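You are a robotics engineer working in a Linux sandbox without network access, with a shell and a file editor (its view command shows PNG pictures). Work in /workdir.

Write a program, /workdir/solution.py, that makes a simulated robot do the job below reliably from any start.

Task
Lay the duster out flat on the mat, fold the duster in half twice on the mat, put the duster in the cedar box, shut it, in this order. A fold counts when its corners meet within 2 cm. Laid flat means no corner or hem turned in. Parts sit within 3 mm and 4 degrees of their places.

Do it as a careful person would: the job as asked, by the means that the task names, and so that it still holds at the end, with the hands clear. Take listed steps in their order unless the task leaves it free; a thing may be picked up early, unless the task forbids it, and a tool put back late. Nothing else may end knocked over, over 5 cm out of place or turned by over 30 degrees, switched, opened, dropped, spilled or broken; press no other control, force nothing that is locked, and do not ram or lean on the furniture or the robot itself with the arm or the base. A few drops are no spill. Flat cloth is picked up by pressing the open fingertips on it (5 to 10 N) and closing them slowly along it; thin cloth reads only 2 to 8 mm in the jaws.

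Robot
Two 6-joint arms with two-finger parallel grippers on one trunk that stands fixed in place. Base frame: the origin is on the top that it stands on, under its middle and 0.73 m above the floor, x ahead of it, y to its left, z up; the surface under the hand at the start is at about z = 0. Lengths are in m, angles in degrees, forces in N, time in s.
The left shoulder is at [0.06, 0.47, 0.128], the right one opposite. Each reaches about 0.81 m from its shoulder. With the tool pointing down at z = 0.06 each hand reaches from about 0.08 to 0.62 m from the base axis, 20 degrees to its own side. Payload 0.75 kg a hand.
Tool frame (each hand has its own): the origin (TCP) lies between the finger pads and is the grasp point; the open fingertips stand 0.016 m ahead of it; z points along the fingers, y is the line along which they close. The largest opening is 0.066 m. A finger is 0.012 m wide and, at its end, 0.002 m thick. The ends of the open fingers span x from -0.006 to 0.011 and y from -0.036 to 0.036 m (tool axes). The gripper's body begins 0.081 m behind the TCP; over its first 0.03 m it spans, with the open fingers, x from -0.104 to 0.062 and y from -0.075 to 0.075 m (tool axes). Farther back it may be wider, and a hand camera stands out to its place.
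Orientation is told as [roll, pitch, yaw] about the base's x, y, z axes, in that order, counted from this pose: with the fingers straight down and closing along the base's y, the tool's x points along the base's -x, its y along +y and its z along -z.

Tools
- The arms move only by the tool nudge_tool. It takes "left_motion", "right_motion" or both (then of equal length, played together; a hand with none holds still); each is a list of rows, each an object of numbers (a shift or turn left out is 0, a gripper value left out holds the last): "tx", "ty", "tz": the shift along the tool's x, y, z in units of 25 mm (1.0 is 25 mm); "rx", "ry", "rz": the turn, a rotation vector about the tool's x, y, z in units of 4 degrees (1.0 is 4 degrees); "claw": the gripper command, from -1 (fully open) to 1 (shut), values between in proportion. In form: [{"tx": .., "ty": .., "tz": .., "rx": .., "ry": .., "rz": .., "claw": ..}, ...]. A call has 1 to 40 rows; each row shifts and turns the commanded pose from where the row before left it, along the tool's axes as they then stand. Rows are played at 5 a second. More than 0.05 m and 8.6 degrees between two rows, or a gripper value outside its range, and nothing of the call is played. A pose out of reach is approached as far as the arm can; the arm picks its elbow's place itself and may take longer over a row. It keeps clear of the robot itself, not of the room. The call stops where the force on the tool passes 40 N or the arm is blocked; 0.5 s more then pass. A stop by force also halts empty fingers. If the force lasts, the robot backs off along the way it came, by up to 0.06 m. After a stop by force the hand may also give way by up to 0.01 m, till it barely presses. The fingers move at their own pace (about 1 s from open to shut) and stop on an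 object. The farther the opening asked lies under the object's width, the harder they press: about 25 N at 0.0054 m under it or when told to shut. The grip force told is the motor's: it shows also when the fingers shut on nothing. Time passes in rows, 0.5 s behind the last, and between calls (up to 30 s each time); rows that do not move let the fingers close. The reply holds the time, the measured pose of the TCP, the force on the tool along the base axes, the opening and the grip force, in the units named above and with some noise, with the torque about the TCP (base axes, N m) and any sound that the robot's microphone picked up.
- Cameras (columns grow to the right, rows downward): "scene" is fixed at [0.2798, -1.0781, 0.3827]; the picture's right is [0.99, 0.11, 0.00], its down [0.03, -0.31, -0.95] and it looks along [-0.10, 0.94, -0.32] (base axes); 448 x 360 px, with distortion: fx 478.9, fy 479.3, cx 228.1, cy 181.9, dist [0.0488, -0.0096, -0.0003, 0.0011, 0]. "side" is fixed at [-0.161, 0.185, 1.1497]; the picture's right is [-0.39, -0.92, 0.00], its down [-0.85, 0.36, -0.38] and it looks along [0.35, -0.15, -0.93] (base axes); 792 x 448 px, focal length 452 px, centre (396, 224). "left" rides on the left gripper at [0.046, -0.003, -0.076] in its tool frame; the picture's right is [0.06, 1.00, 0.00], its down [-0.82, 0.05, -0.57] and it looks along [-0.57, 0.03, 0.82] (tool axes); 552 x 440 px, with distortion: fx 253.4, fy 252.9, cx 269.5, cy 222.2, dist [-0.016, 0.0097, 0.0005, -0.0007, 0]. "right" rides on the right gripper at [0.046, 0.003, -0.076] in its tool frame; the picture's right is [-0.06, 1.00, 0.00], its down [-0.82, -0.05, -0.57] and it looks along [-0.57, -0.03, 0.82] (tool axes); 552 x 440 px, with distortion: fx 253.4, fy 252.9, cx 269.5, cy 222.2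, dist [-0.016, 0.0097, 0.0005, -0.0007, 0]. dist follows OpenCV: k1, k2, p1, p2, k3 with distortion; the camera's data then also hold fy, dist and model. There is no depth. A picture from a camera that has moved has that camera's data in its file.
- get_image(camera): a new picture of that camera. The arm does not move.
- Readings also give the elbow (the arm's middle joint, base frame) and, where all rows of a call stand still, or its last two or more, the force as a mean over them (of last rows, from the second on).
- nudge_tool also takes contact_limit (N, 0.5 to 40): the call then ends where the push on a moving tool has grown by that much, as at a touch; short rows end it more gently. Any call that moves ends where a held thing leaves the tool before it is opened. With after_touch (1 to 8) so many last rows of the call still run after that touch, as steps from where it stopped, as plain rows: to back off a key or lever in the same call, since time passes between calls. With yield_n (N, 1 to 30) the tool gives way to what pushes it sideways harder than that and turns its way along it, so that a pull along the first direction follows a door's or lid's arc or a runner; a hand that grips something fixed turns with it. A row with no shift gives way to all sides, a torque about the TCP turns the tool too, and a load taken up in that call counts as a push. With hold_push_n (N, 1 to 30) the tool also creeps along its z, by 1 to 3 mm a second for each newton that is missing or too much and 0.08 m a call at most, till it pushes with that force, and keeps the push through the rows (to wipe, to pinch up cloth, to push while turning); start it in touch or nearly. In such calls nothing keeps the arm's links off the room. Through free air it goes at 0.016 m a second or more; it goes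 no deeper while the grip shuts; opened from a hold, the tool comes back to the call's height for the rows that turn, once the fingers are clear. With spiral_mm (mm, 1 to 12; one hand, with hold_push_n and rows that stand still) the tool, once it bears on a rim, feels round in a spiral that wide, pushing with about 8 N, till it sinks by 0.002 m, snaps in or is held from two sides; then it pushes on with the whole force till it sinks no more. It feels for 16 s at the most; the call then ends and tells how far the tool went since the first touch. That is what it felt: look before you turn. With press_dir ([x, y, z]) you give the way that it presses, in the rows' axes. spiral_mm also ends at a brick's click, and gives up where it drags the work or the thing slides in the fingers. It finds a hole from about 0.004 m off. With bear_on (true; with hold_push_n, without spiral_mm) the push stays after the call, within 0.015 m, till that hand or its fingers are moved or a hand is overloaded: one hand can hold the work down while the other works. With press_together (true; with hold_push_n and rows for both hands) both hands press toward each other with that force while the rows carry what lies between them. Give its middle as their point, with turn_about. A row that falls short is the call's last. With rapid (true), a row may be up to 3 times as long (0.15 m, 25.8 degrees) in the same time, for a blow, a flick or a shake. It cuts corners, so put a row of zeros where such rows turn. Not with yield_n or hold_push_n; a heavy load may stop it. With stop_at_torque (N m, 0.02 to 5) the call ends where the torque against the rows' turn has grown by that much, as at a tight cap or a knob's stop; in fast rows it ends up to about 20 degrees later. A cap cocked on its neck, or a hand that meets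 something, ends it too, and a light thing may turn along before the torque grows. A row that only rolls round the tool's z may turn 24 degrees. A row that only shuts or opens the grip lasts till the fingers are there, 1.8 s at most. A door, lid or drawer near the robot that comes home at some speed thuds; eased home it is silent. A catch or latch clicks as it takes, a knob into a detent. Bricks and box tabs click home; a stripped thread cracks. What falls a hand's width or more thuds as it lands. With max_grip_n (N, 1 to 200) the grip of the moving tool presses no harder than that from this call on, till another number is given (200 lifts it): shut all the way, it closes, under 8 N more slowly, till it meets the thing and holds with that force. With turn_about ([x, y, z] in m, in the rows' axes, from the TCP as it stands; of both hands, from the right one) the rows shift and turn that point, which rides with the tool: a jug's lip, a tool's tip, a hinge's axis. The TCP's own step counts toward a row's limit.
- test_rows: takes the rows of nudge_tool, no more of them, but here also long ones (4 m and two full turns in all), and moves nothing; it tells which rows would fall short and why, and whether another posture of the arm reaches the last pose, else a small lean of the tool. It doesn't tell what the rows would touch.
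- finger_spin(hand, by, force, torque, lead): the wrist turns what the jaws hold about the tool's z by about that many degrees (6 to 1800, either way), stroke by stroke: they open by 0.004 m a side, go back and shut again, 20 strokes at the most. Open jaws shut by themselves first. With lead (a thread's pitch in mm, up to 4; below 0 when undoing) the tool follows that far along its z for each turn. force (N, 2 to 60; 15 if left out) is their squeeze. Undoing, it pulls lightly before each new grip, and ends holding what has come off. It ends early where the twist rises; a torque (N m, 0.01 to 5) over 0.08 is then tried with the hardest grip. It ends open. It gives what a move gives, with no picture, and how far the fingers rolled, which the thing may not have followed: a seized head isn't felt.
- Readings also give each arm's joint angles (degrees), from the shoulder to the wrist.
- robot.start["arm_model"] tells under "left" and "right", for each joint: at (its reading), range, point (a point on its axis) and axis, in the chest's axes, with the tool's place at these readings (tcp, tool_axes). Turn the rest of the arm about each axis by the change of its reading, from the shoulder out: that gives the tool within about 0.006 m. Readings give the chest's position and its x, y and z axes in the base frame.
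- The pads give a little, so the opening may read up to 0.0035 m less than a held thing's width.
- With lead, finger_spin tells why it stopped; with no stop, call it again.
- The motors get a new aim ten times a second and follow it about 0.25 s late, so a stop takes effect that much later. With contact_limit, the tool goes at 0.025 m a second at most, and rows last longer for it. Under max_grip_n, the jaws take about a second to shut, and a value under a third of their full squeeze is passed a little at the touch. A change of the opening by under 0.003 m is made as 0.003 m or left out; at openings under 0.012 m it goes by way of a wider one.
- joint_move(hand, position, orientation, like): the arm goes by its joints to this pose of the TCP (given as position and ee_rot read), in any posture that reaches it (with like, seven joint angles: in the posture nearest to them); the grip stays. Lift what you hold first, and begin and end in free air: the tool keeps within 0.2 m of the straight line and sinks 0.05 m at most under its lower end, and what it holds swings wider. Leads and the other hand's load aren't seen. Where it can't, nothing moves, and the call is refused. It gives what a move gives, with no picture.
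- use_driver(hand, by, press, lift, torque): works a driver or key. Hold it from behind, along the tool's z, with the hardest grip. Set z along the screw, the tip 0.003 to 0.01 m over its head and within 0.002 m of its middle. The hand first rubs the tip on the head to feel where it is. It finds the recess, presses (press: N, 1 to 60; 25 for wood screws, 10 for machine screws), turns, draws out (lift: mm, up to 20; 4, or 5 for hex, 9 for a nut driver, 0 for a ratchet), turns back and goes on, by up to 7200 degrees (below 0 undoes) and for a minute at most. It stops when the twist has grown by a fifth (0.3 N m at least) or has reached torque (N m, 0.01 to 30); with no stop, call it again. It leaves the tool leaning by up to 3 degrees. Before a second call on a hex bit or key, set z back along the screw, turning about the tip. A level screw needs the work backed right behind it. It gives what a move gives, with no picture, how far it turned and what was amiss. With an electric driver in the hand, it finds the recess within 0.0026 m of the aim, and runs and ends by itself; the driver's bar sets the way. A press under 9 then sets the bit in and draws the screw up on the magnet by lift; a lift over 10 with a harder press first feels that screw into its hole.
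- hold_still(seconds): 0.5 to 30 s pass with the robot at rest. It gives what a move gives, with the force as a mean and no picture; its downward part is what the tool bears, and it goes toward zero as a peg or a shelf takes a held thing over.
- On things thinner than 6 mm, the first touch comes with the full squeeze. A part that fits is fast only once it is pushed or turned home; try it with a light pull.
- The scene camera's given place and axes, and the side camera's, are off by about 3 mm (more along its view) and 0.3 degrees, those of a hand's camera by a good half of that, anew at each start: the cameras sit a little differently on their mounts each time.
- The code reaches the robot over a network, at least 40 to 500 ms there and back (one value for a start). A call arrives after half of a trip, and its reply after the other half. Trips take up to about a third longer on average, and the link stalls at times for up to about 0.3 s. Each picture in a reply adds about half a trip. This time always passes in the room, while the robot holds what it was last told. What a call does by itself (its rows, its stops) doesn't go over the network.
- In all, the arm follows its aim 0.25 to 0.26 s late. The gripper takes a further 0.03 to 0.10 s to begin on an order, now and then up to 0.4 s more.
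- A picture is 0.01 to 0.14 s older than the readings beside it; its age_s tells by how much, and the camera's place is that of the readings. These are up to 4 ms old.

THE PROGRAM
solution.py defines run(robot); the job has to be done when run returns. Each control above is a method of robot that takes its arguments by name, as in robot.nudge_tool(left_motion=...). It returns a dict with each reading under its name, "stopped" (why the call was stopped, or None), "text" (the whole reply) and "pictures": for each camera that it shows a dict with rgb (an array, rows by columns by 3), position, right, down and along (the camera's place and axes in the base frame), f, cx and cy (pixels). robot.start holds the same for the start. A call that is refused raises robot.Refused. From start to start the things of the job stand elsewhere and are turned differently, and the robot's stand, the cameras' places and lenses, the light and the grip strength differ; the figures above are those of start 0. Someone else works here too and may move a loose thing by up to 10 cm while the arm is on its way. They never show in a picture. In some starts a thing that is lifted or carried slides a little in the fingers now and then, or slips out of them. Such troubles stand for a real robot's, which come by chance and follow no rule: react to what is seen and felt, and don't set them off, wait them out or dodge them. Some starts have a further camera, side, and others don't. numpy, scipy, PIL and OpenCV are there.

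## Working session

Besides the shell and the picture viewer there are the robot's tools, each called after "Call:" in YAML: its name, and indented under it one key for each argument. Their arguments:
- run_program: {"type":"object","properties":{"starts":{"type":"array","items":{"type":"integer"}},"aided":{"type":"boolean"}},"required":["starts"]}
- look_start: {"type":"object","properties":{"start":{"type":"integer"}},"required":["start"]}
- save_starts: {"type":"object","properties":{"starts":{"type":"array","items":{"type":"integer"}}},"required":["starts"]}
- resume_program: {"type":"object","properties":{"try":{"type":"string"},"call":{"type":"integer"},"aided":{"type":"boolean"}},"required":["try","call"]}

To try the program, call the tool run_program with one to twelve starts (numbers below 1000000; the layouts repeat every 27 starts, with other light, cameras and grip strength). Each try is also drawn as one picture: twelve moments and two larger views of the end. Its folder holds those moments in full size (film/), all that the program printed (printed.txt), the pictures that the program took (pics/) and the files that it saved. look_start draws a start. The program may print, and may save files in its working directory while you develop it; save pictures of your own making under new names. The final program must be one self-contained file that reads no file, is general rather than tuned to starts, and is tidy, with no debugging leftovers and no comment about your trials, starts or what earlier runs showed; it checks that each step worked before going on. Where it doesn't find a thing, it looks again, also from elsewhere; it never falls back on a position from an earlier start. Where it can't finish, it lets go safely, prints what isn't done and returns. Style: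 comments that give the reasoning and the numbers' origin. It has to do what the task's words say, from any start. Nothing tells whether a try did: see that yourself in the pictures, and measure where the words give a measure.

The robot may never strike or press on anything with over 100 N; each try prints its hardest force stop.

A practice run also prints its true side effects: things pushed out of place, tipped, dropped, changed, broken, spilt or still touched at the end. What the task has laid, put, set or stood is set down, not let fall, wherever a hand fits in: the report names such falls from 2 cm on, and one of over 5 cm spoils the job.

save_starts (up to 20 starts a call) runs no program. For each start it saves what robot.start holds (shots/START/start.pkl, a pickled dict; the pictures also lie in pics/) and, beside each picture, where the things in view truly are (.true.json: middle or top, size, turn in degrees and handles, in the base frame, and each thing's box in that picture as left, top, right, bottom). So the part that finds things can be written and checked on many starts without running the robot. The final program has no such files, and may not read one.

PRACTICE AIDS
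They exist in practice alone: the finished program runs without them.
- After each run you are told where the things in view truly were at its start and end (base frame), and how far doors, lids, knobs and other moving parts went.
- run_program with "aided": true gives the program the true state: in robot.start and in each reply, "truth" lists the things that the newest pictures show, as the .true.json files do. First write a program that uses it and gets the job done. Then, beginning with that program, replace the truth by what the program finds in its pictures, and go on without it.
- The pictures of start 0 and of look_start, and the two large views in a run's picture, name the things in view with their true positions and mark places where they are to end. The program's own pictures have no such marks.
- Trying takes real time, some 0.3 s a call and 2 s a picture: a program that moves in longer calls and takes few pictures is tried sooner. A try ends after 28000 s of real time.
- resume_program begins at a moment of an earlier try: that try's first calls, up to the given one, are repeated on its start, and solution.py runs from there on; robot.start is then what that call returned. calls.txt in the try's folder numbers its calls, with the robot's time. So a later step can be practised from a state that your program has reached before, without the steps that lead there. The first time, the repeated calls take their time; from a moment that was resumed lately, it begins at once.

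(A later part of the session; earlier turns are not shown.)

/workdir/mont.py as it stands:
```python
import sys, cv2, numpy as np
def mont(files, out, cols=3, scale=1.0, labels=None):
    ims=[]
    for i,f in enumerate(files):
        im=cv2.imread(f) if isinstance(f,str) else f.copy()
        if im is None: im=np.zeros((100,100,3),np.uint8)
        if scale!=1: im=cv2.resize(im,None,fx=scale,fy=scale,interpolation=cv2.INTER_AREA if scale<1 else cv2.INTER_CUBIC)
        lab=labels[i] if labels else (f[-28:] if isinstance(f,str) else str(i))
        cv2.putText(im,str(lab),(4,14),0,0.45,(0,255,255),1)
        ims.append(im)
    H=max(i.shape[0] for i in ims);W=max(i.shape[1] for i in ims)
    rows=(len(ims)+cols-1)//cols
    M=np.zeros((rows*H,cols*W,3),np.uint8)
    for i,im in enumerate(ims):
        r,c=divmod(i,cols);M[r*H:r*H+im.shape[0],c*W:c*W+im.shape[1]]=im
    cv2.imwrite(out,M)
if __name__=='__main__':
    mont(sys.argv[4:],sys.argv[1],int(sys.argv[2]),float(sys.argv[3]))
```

Call:
run_program:
  starts: [0,1,2,3,4,5]
  aided: true

```text
start 0: the program ran to its end; ended at 95 s after 47 calls; force stops 0; side effects: none; picture: runs/007_start0/film.png
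truly, at the start (base frame, m): duster middle [0.336, -0.489, 0.015], its own corners [[0.339, -0.611, 0.025], [0.289, -0.561, 0.018], [0.284, -0.347, 0.003], [0.419, -0.525, 0.023]], 36% lying open; mat top [0.158, -0.131, 0.0], turned 90.0 degrees; duster box top [0.288, 0.204, 0.017], turned -180.0 degrees; cedar lid middle [0.04, 0.225, 0.027], turned -79.0 degrees; cedar box middle [0.288, 0.204, 0.035], turned -90.0 degrees; cedar box job board middle [0.183, 0.204, 0.006], turned -90.0 degrees
truly, at the end (base frame, m): duster middle [0.273, -0.094, 0.007], its own corners [[0.232, -0.222, 0.003], [0.182, -0.171, 0.001], [0.24, 0.08, 0.003], [0.413, -0.113, 0.001]], 62% lying open; mat top [0.158, -0.131, 0.0], turned 90.0 degrees; duster box top [0.288, 0.204, 0.017], turned -180.0 degrees; cedar lid middle [0.04, 0.225, 0.027], turned -79.0 degrees; cedar box middle [0.288, 0.204, 0.035], turned -90.0 degrees; cedar box job board middle [0.183, 0.204, 0.006], turned -90.0 degrees
held 0.066 0.0023

start 1: the program ran to its end; ended at 70 s after 34 calls; force stops 0; side effects: none; picture: runs/007_start1/film.png
truly, at the start (base frame, m): duster middle [0.312, -0.491, 0.015], its own corners [[0.369, -0.597, 0.02], [0.293, -0.578, 0.011], [0.278, -0.372, 0.007], [0.392, -0.494, 0.021]], 30% lying open; mat top [0.158, -0.131, 0.0], turned 90.0 degrees; duster box top [0.288, 0.204, 0.017], turned -180.0 degrees; cedar lid middle [0.063, 0.204, 0.027], turned -90.0 degrees; cedar box middle [0.288, 0.204, 0.035], turned -90.0 degrees; cedar box job board middle [0.183, 0.204, 0.006], turned -90.0 degrees
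truly, at the end (base frame, m): duster middle [0.236, -0.101, 0.013], its own corners [[0.179, -0.217, 0.023], [0.159, -0.186, 0.001], [0.232, -0.02, 0.001], [0.332, -0.153, 0.001]], 39% lying open; mat top [0.158, -0.131, 0.0], turned 90.0 degrees; duster box top [0.288, 0.204, 0.017], turned -180.0 degrees; cedar lid middle [0.063, 0.204, 0.027], turned -90.0 degrees; cedar box middle [0.288, 0.204, 0.035], turned -90.0 degrees; cedar box job board middle [0.183, 0.204, 0.006], turned -90.0 degrees
held 0.04 0.0023

start 2: the program ran to its end; ended at 86 s after 50 calls; force stops 0; side effects: none; picture: runs/007_start2/film.png
truly, at the start (base frame, m): duster middle [0.329, -0.473, 0.015], its own corners [[0.402, -0.538, 0.001], [0.339, -0.585, 0.001], [0.266, -0.367, 0.001], [0.412, -0.475, 0.01]], 36% lying open; mat top [0.158, -0.131, 0.0], turned 90.0 degrees; duster box top [0.288, 0.204, 0.017], turned -180.0 degrees; cedar lid middle [0.063, 0.204, 0.027], turned -90.0 degrees; cedar box middle [0.288, 0.204, 0.035], turned -90.0 degrees; cedar box job board middle [0.183, 0.204, 0.006], turned -90.0 degrees
truly, at the end (base frame, m): duster middle [0.33, -0.472, 0.012], its own corners [[0.402, -0.538, 0.001], [0.339, -0.586, 0.001], [0.275, -0.368, 0.001], [0.4, -0.473, 0.014]], 38% lying open; mat top [0.158, -0.131, 0.0], turned 90.0 degrees; duster box top [0.288, 0.204, 0.017], turned -180.0 degrees; cedar lid middle [0.063, 0.204, 0.027], turned -90.0 degrees; cedar box middle [0.288, 0.204, 0.035], turned -90.0 degrees; cedar box job board middle [0.183, 0.204, 0.006], turned -90.0 degrees
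held 0.066 0.0

start 3: the program ran to its end; ended at 86 s after 47 calls; force stops 0; side effects: none; picture: runs/007_start3/film.png
truly, at the start (base frame, m): duster middle [0.256, -0.436, 0.015], its own corners [[0.297, -0.559, 0.019], [0.223, -0.532, 0.011], [0.224, -0.326, 0.001], [0.337, -0.433, 0.005]], 37% lying open; mat top [0.158, -0.131, 0.0], turned 90.0 degrees; duster box top [0.288, 0.204, 0.017], turned -180.0 degrees; cedar lid middle [0.058, 0.235, 0.027], turned 170.0 degrees; cedar box middle [0.288, 0.204, 0.035], turned -90.0 degrees; cedar box job board middle [0.183, 0.204, 0.006], turned -90.0 degrees
truly, at the end (base frame, m): duster middle [0.265, -0.069, 0.01], its own corners [[0.25, -0.184, 0.009], [0.163, -0.152, 0.001], [0.241, -0.065, 0.001], [0.367, -0.077, 0.001]], 42% lying open; mat top [0.158, -0.131, 0.0], turned 90.0 degrees; duster box top [0.288, 0.204, 0.017], turned -180.0 degrees; cedar lid middle [0.058, 0.235, 0.027], turned 170.0 degrees; cedar box middle [0.288, 0.204, 0.035], turned -90.0 degrees; cedar box job board middle [0.183, 0.204, 0.006], turned -90.0 degrees
held 0.066 0.002

start 4: the program ran to its end; ended at 111 s after 49 calls; force stops 0; side effects: none; picture: runs/007_start4/film.png
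truly, at the start (base frame, m): duster middle [0.315, -0.477, 0.016], its own corners [[0.343, -0.598, 0.016], [0.271, -0.555, 0.014], [0.281, -0.35, 0.001], [0.397, -0.494, 0.014]], 36% lying open; mat top [0.158, -0.131, 0.0], turned 90.0 degrees; duster box top [0.288, 0.204, 0.017], turned -180.0 degrees; cedar lid middle [0.063, 0.204, 0.027], turned -90.0 degrees; cedar box middle [0.288, 0.204, 0.035], turned -90.0 degrees; cedar box job board middle [0.183, 0.204, 0.006], turned -90.0 degrees
truly, at the end (base frame, m): duster middle [0.243, -0.071, 0.01], its own corners [[0.214, -0.204, 0.001], [0.156, -0.148, 0.001], [0.225, 0.031, 0.004], [0.348, -0.111, 0.001]], 51% lying open; mat top [0.158, -0.131, 0.0], turned 90.0 degrees; duster box top [0.288, 0.204, 0.017], turned -180.0 degrees; cedar lid middle [0.063, 0.204, 0.027], turned -90.0 degrees; cedar box middle [0.288, 0.204, 0.035], turned -90.0 degrees; cedar box job board middle [0.183, 0.204, 0.006], turned -90.0 degrees
held 0.066 0.002

start 5: the program ran to its end; ended at 105 s after 48 calls; force stops 0; side effects: none; picture: runs/007_start5/film.png
truly, at the start (base frame, m): duster middle [0.269, -0.467, 0.017], its own corners [[0.33, -0.558, 0.006], [0.255, -0.539, 0.025], [0.195, -0.348, 0.003], [0.332, -0.5, 0.007]], 30% lying open; mat top [0.158, -0.131, 0.0], turned 90.0 degrees; duster box top [0.288, 0.204, 0.017], turned -180.0 degrees; cedar lid middle [0.063, 0.204, 0.027], turned -90.0 degrees; cedar box middle [0.288, 0.204, 0.035], turned -90.0 degrees; cedar box job board middle [0.183, 0.204, 0.006], turned -90.0 degrees
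truly, at the end (base frame, m): duster middle [0.239, -0.08, 0.015], its own corners [[0.2, -0.199, 0.001], [0.158, -0.142, 0.003], [0.281, 0.06, 0.004], [0.259, -0.155, 0.005]], 38% lying open; mat top [0.158, -0.131, 0.0], turned 90.0 degrees; duster box top [0.288, 0.204, 0.017], turned -180.0 degrees; cedar lid middle [0.063, 0.204, 0.027], turned -90.0 degrees; cedar box middle [0.288, 0.204, 0.035], turned -90.0 degrees; cedar box job board middle [0.183, 0.204, 0.006], turned -90.0 degrees
held 0.066 0.0014
```

```bash
cd /workdir; grep -h -E "PINCH|LIFT|^misses" runs/007_start*/log.txt | cut -c1-200; sed -n '/^right/,$p' runs/007_start2/log.txt | head -22| cut -c1-260; python3 - <<'E'
from mont import mont
import glob,cv2
fs=[];lb=[]
for i in (0,2,3,4):
    f=sorted(glob.glob(f'runs/007_start{i}/pics/*_right.png'))
    for j in (7,8,9,10,11): fs.append(cv2.imread(f[j])[20:280,110:440]); lb.append(f'{i}:{j}')
mont(fs,'tmp/a.png',5,1.1,lb)
E
```

```text
misses [1.5066 1.3385 0.7542 0.985  0.5759 0.6082 0.5771 0.4145 0.652  1.2094] mat [ 0.1551 -0.1294]
PINCH right w 0.04 push 7 lean 0 roll 0 touch [ 0.2 -0.2  1.4] 0.25 shut [1.9 0.8 1.3] -0.09 width 0.0
LIFT width 0.0
PINCH right w 0.06 push 7 lean 0 roll 0 touch [ 0.5 -0.2 27. ] -0.06 shut [3.1 1.2 4.3] -0.2 width 0.0
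LIFT width 0.0
PINCH right w 0.066 push 7 lean 0 roll 0 touch [1.7 0.5 1.6] 0.03 shut [2.  1.6 1.2] 0.12 width 0.0057
LIFT width 0.0023
misses [0.8829 0.8487 0.7249 0.7071 0.9608 0.8017 0.8012 0.3725 0.7183 0.6935] mat [ 0.1607 -0.1304]
PINCH right w 0.04 push 7 lean 0 roll 0 touch [-1.1 -1.3 27.5] 0.08 shut [0.9 1.4 1.5] 0.16 width 0.0027
LIFT width 0.0023
misses [1.0704 1.4117 1.2401 0.9494 0.3063 1.0987 0.7677 0.8992 0.5348 0.7277] mat [ 0.162  -0.1291]
PINCH right w 0.04 push 7 lean 0 roll 0 touch [2.  0.4 1.4] -0.13 shut [3.9 2.8 1.3] -0.18 width 0.0
LIFT width 0.0
PINCH right w 0.06 push 7 lean 0 roll 0 touch [-0.9 -0.4 27.2] 0.09 shut [2.5 0.1 0.4] -0.32 width 0.0
LIFT width 0.0
PINCH right w 0.066 push 7 lean 0 roll 0 touch [-0.2 -0.1 25.7] 0.02 shut [ 4.9  0.3 10.4] -0.15 width 0.0
LIFT width 0.0
misses [1.106  1.6111 1.1567 0.8946 1.2239 0.7538 2.7161 1.2794 1.237  0.5008] mat [ 0.1553 -0.1287]
PINCH right w 0.04 push 7 lean 0 roll 0 touch [0.4 2.1 1.8] 0.03 shut [2.4 4.9 1.6] 0.29 width 0.0
LIFT width 0.0
PINCH right w 0.06 push 7 lean 0 roll 0 touch [ 1.1  0.6 24.7] 0.01 shut [3.9 4.  5. ] 0.19 width 0.0
LIFT width 0.0
PINCH right w 0.066 push 7 lean 0 roll 0 touch [1.9 0.4 0.9] 0.35 shut [1.2 1.1 0.6] 0.06 width 0.002
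LIFT width 0.002
misses [1.0586 0.5797 0.752  0.4381 0.7032 2.3312 1.2149 1.9958 1.3968 0.9606] mat [ 0.1643 -0.1307]
PINCH right w 0.04 push 7 lean 0 roll 0 touch [-3.2 -0.6 23.4] -0.15 shut [2.9 2.9 0.6] 0.06 width 0.0
LIFT width 0.0
PINCH right w 0.06 push 7 lean 0 roll 0 touch [ 0. -1. 25.] -0.12 shut [5.8 0.6 1. ] -0.02 width 0.0
LIFT width 0.0
PINCH right w 0.066 push 7 lean 0 roll 0 touch [0.6 1.3 1.2] -0.12 shut [2.6 4.2 1. ] -0.02 width 0.002
LIFT width 0.002
misses [0.8536 0.6169 0.754  0.8232 0.4899 0.7946 0.5609 0.5086 0.7207 0.6669] mat [ 0.1577 -0.1323]
PINCH right w 0.04 push 7 lean 0 roll 0 touch [3.5 1.8 1.2] 0.02 shut [6.4 3.7 1.1] 0.09 width 0.0
LIFT width 0.0
PINCH right w 0.06 push 7 lean 0 roll 0 touch [-0.6 -0.4 25.1] -0.03 shut [4.  4.2 0.7] 0.07 width 0.0
LIFT width 0.0
PINCH right w 0.066 push 7 lean 0 roll 0 touch [-2.7 -1.6 24.8] -0.11 shut [2.2 0.6 5.4] -0.24 width 0.0014
LIFT width 0.0014
right [-0.  -0.3 -0.   1.  -0.7  4.8] [ 2.7  0.  -2.1 -0.8 -0.1  1.6]
 #21 t40.6 l 10 [0.2961, 0.2511, 0.2152] [-1.2, 1.8, -57.8] F [8.4, -7.4, 3.3] w 0.0661 0.1   
 #22 look 11 right  ([[0.402, -0.538, 0.001], [0.339, -0.585, 0.001], [0.266, -0.367, 0.001], [0.412, -0.475, 0.01]], 0.36, 0.051)
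 #23 t42.8 r 7 [0.2854, -0.3977, 0.0508] [-0.8, 0.6, 36.2] F [1.3, 0.0, 5.0] w 0.04 0.0   
 #24 t43.8 r 2 [0.283, -0.3988, 0.0469] [-0.6, 1.3, 36.2] F [1.9, 0.9, 4.4] w 0.04 0.0   
 #25 t46.1 r 9 [0.2844, -0.3982, 0.0183] [-0.5, 1.1, 36.2] F [-1.9, -0.5, 0.1] w 0.04 0.0 {'contact_limit': 4} stopped in row 8 (right hand): the force on the tool changed by as much as was asked; the commanded pose now l 
 #26 t51.9 r 16 [0.2861, -0.3959, 0.0182] [-0.6, 0.4, 36.3] F [-2.02, 1.26, 11.29] w 0.0 25.6 {'hold_push_n': 7}  
PINCH right w 0.04 push 7 lean 0 roll 0 touch [2.  0.4 1.4] -0.13 shut [3.9 2.8 1.3] -0.18 width 0.0
 #27 look 12 right  ([[0.402, -0.538, 0.001], [0.339, -0.586, 0.001], [0.279, -0.376, 0.004], [0.411, -0.473, 0.009]], 0.35, 0.049)
 #28 t53.6 r 5 [0.2813, -0.3995, 0.0498] [-0.2, 2.0, 36.3] F [0.0, 0.3, -8.3] w 0.0 26.0   
LIFT width 0.0
 #29 look 13 right  ([[0.402, -0.538, 0.001], [0.339, -0.586, 0.001], [0.278, -0.373, 0.001], [0.411, -0.473, 0.01]], 0.36, 0.049)
 #30 t55.1 r 4 [0.2962, -0.4155, 0.0464] [-0.3, 1.6, 32.3] F [1.5, 0.9, 4.4] w 0.0603 0.2   
 #31 t56.1 r 2 [0.2964, -0.4154, 0.0457] [-0.3, 1.5, 32.6] F [1.7, 0.6, 3.2] w 0.0603 0.1   
 #32 t57.1 r 2 [0.2969, -0.4153, 0.0453] [-0.3, 1.3, 32.6] F [6.5, 1.7, 1.0] w 0.0603 0.0   
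 #33 t58.1 r 2 [0.2967, -0.4151, 0.0453] [-0.3, 1.3, 32.6] F [1.8, 0.5, -2.4] w 0.0603 0.1   
 #34 t59.3 r 9 [0.2962, -0.4151, 0.0441] [-0.3, 1.3, 32.7] F [1.8, 0.5, -3.2] w 0.0603 0.1 {'contact_limit': 4} stopped in row 3 (right hand): the force on the tool changed by as much as was asked; the commanded pose now l 
 #35 t63.4 r 16 [0.2992, -0.4143, 0.0173] [-0.7, 0.6, 32.6] F [1.69, 0.48, 6.15] w 0.0 24.7 {'hold_push_n': 7}  
PINCH right w 0.06 push 7 lean 0 roll 0 touch [-0.9 -0.4 27.2] 0.09 shut [2.5 0.1 0.4] -0.32 width 0.0
 #36 look 14 right  ([[0.402, -0.538, 0.001], [0.339, -0.586, 0.001], [0.277, -0.37, 0.001], [0.41, -0.472, 0.011]], 0.37, 0.049)
 #37 t65.1 r 5 [0.2924, -0.4173, 0.0472] [-0.3, 2.2, 32.7] F [-0.8, 0.6, -7.9] w 0.0 24.3   
LIFT width 0.0
```

View /workdir/tmp/a.png

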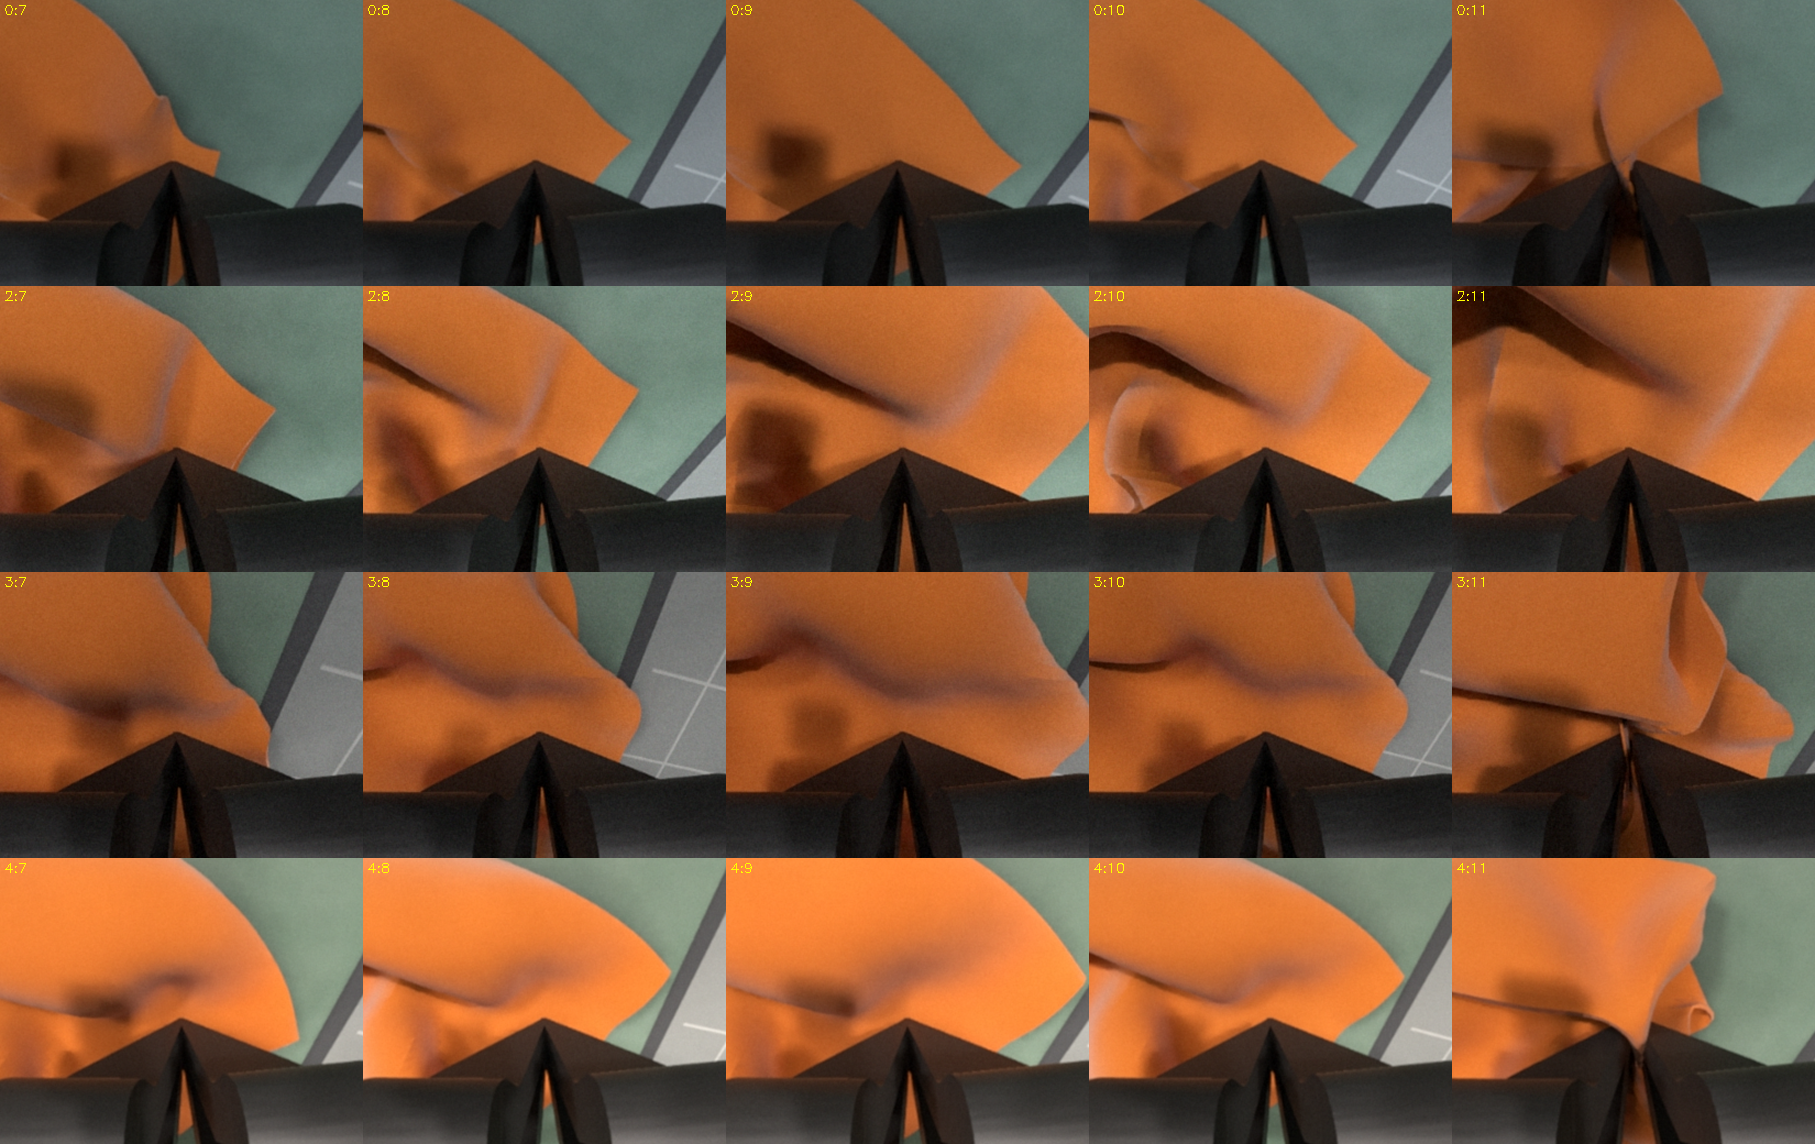

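```bash
cd /workdir; ls; cat src/10_base.py src/20_arm.py
```

```text
__pycache__
build.py
cal.py
calfit.py
dev.py
devh.py
exp.py
lag.py
mont.py
off.py
pics
runs
shots
show.sh
solution.py
src
start0
t1.py
tmp
import cv2
import numpy as np
from scipy import ndimage
from scipy.optimize import least_squares

# ---------------------------------------------------------------- geometry

UP = np.array([0.0, 0.0, 1.0])
FINGERS_DOWN = np.diag([-1.0, 1.0, -1.0])   # the tool's axes at roll = pitch = yaw = 0
TIP_AHEAD = 0.016                           # fingertips ahead of the TCP
FULL_OPENING = 0.066


class Trouble(Exception):
    """A step cannot be carried out as planned."""


def vec(*parts):
    return np.hstack(parts).astype(float)


def norm(v):
    return float(np.linalg.norm(v))


def unit(v):
    return np.asarray(v, float) / max(norm(v), 1e-12)


def heading(degrees):
    return vec(np.cos(np.radians(degrees)), np.sin(np.radians(degrees)))


def bearing(v):
    return float(np.degrees(np.arctan2(v[1], v[0])))


def across(v):
    """The level vector a quarter turn to the left of v."""
    return vec(-v[1], v[0])


def wrap(angle, period=360.0):
    return (angle + period / 2) % period - period / 2


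def rotation(rotvec):
    return cv2.Rodrigues(np.asarray(rotvec, float))[0]


def rotvec_of(R):
    axis = 0.5 * vec(R[2, 1] - R[1, 2], R[0, 2] - R[2, 0], R[1, 0] - R[0, 1])
    cosine = (np.trace(R) - 1) / 2
    if cosine < -0.99:
        return cv2.Rodrigues(np.ascontiguousarray(R))[0].ravel()
    return unit(axis) * np.arctan2(norm(axis), cosine)


def spin(axis, degrees):
    return rotation(np.eye(3)["xyz".index(axis)] * np.radians(degrees))


def pose_of(position, R):
    T = np.eye(4)
    T[:3, :3], T[:3, 3] = R, position
    return T


def inverse(T):
    return pose_of(-T[:3, :3].T @ T[:3, 3], T[:3, :3].T)


def shifted(T, by):
    return pose_of(T[:3, 3] + by, T[:3, :3])


def between(A, B, share):
    turn = rotvec_of(A[:3, :3].T @ B[:3, :3])
    return pose_of(A[:3, 3] + share * (B[:3, 3] - A[:3, 3]), A[:3, :3] @ rotation(share * turn))


def attitude(yaw, lean=0.0):
    """Fingers down, closing across the yaw, leaning toward the yaw: both tips stay level."""
    return spin("z", yaw) @ spin("y", -lean) @ FINGERS_DOWN


def tip_pose(point, R):
    """The TCP's pose that puts the fingertips at this point."""
    return pose_of(point - TIP_AHEAD * R[:, 2], R)


def tip_of(T):
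    return T[:3, 3] + TIP_AHEAD * T[:3, 2]
# ---------------------------------------------------------------- the arms

# Spread of an arm's errors: six joint offsets (rad), then the shift of its foot, the shift of
# its camera on the mount (m) and the camera's turn (rad).  The sizes are those of the data sheet:
# some millimetres and 2 to 6 degrees at the tool, mostly from the light wrist joints.
ERROR_SPREAD = vec(np.radians([0.5, 0.5, 0.5, 2.5, 2.5, 3.5]), [0.006] * 3, [0.002] * 3,
                   np.radians([0.2] * 3))


class Arm:
    """One arm: its readings, its kinematics and its calibration.

    Poses are true ones, in the frame that the mat's grid fixes, unless they are called 'read'.
    """

    def __init__(self, name, start):
        model = start["arm_model"][name]
        chest = pose_of(start["chest position"], np.array(start["chest axes"]).T)
        self.name = name
        self.joints = [i for i, axis in enumerate(model["axis"]) if any(axis)]
        self.axes = [unit(chest[:3, :3] @ model["axis"][i]) for i in self.joints]
        self.points = [(chest @ vec(model["point"][i], 1))[:3] for i in self.joints]
        self.rest_angles = np.radians(model["at"])[self.joints]
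        self.limits = np.radians(model["range"])[self.joints]
        left, _, right = np.linalg.svd(np.array(model["tool_axes"]).T)
        self.rest_pose = chest @ pose_of(model["tcp"], left @ right)
        self.shoulder = self.points[1]
        self.errors = np.zeros(len(ERROR_SPREAD))
        self.update(start)
        self.forget_command()

    def update(self, reply):
        roll, pitch, yaw = reply[self.name + "_ee_rot"]
        R = spin("z", yaw) @ spin("y", pitch) @ spin("x", roll) @ FINGERS_DOWN
        self.read_pose = pose_of(reply[self.name + "_position"], R)
        self.angles = np.radians(reply[self.name + "_joint angles"])[self.joints]
        self.width = reply[self.name + "_width"]
        self.force = vec(reply.get(self.name + "_mean force", reply[self.name + "_ft_force"]))

    def forget_command(self):
        """After a stop or a regulated push the robot goes on from where the tool is."""
        self.command, self.command_angles = self.read_pose, self.angles

    def chain(self, angles):
        """The tool's pose at these joint angles, and the Jacobian there."""
        T, axes, points = np.eye(4), [], []
        for axis, point, change in zip(self.axes, self.points, angles - self.rest_angles):
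            axes.append(T[:3, :3] @ axis)
            points.append(T[:3, :3] @ point + T[:3, 3])
            R = rotation(axis * change)
            T = T @ pose_of(point - R @ point, R)
        T = T @ self.rest_pose
        return T, np.hstack([np.cross(axes, T[:3, 3] - points), axes]).T

    def correction(self, angles, errors=None):
        """What turns a read pose at these joint readings into the true one."""
        errors = self.errors if errors is None else errors
        true = shifted(self.chain(angles + errors[:6])[0], errors[6:9])
        return true @ inverse(self.chain(angles)[0])

    def camera_pose(self, angles, told, errors=None):
        errors = self.errors if errors is None else errors
        return self.correction(angles, errors) @ told @ pose_of(errors[9:12], rotation(errors[12:]))

    @property
    def pose(self):
        return self.correction(self.angles) @ self.read_pose

    @property
    def aim(self):
        return self.correction(self.command_angles) @ self.command

    @property
    def tip(self):
        return tip_of(self.pose)

    def solve(self, pose, near=None, margin=2.0):
        """Joint readings that truly give this pose, or None if it is out of reach."""
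        goal = shifted(pose, -self.errors[6:9])
        if near is None:
            near = self.posture_toward(pose)
        angles = near + self.errors[:6]
        for _ in range(40):
            T, J = self.chain(angles)
            miss = vec(goal[:3, 3] - T[:3, 3], rotvec_of(goal[:3, :3] @ T[:3, :3].T))
            if norm(miss) < 2e-5:
                angles = angles - self.errors[:6]
                room = np.minimum(angles - self.limits[:, 0], self.limits[:, 1] - angles)
                # A nearly straight elbow can neither feel nor hold a height.
                bent = angles[2] > np.radians(15 + margin)
                return angles if bent and room.min() > np.radians(margin) else None
            step = np.linalg.solve(J.T @ J + 1e-6 * np.eye(6), J.T @ miss)
            angles = angles + step * min(1.0, 0.4 / np.abs(step).max())
        return None

    def posture_toward(self, pose):
        """An elbow-up posture that faces this pose, as a first guess for solve."""
        facing = bearing(pose[:3, 3] - self.shoulder)
        roll = wrap(bearing(pose[:3, 1]) - 90 - facing)
        sense = np.sign(self.axes[0][2])
        return np.radians([sense * facing, 15, 90, 0, 75, -sense * roll])

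    def reaches(self, pose, margin=6.0):
        return self.solve(pose, margin=margin) is not None

    def rows(self, track):
        """Rows for a list of (pose, opening), and the command that they leave."""
        rows, command, angles = [], self.command, self.command_angles
        for pose, opening in track:
            if pose is not None:
                angles = self.solve(pose, angles, margin=0.5)
                if angles is None:
                    raise Trouble(f"the {self.name} arm does not reach {np.round(pose[:3, 3], 3)}")
            goal = command if pose is None else inverse(self.correction(angles)) @ pose
            step = inverse(command) @ goal
            amounts = vec(step[:3, 3] / 0.025, np.degrees(rotvec_of(step[:3, :3])) / 4)
            rows.append(dict(zip(("tx", "ty", "tz", "rx", "ry", "rz"), amounts.round(5).tolist())))
            if opening is not None:
                rows[-1]["claw"] = float(np.clip(1 - 2 * opening / FULL_OPENING, -1, 1))
            command = goal
        return rows, command, angles


class Rig:
    """Both arms and the cameras."""

    ROWS_PER_SECOND = 5
    MOST_ROWS = 40

    def __init__(self, robot):
        self.robot = robot
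        self.left, self.right = Arm("left", robot.start), Arm("right", robot.start)
        self.arms = (self.left, self.right)

    def other(self, arm):
        return self.left if arm is self.right else self.right

    def take(self, reply):
        for arm in self.arms:
            arm.update(reply)
        return reply

    def play(self, tracks, **options):
        """Plays {arm: [(pose or None, opening or None), ...]}; tells why it stopped, or None."""
        count = max(len(track) for track in tracks.values())
        tracks = {arm: track + [(None, None)] * (count - len(track)) for arm, track in tracks.items()}
        if count > self.MOST_ROWS:
            for arm, track in tracks.items():
                arm.rows(track)             # nothing moves unless all of it is within reach
        for first in range(0, count, self.MOST_ROWS):
            plans = {arm: arm.rows(track[first:first + self.MOST_ROWS]) for arm, track in tracks.items()}
            motions = {arm.name + "_motion": plan[0] for arm, plan in plans.items()}
            reply = self.take(self.robot.nudge_tool(**motions, **options))
            stopped = reply["stopped"] or ("out of reach" if "out of reach" in reply["text"] else None)
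            for arm, (_, command, angles) in plans.items():
                arm.command, arm.command_angles = command, angles
                if stopped or "hold_push_n" in options:
                    arm.forget_command()
            if stopped:
                return stopped
        return None

    def move(self, ways, speed=0.18, opening=None, **options):
        """Moves {arm: pose or list of poses} in step along straight lines, easing in and out."""
        ways = {arm: [arm.aim] + (way if isinstance(way, list) else [way]) for arm, way in ways.items()}
        times = [0.0]
        for leg in range(len(next(iter(ways.values()))) - 1):
            steps = [inverse(way[leg]) @ way[leg + 1] for way in ways.values()]
            # 38 degrees a second stays under the 8.6 degrees that a row may turn.
            times.append(times[-1] + max(1e-4, *(max(norm(step[:3, 3]) / speed,
                         np.degrees(norm(rotvec_of(step[:3, :3]))) / 38) for step in steps)))
        count = int(np.ceil(times[-1] * self.ROWS_PER_SECOND + 1.5))
        pace = np.minimum(1, np.minimum(np.arange(count) + 1, count - np.arange(count)) / 2)
        moments = np.cumsum(pace) / pace.sum() * times[-1]
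        places = np.interp(moments, times, np.arange(len(times)))
        legs = np.minimum(places.astype(int), len(times) - 2)
        tracks = {arm: [(between(way[leg], way[leg + 1], place - leg), opening)
                        for leg, place in zip(legs, places)] for arm, way in ways.items()}
        return self.play(tracks, **options)

    def settle(self, goals, within=0.0015, tries=3):
        """Friction leaves the soft joints short of their aim: aims past it by what is missing."""
        for _ in range(tries):
            misses = {arm: (goal[:3, 3] - arm.pose[:3, 3], goal[:3, :3] @ arm.pose[:3, :3].T)
                      for arm, goal in goals.items()}
            tracks = {arm: [(pose_of(arm.aim[:3, 3] + shift, turn @ arm.aim[:3, :3]), None), (None, None)]
                      for arm, (shift, turn) in misses.items()
                      if max(norm(shift), 0.2 * norm(rotvec_of(turn))) > within}
            if not tracks:
                return
            self.play(tracks)

    def jaws(self, arms, opening, rows=2, **options):
        return self.play({arm: [(None, opening)] * rows for arm in arms}, **options)

    def look(self, arm):
        picture = self.robot.get_image(camera=arm.name)["pictures"][arm.name]
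        return View(picture, arm)
```

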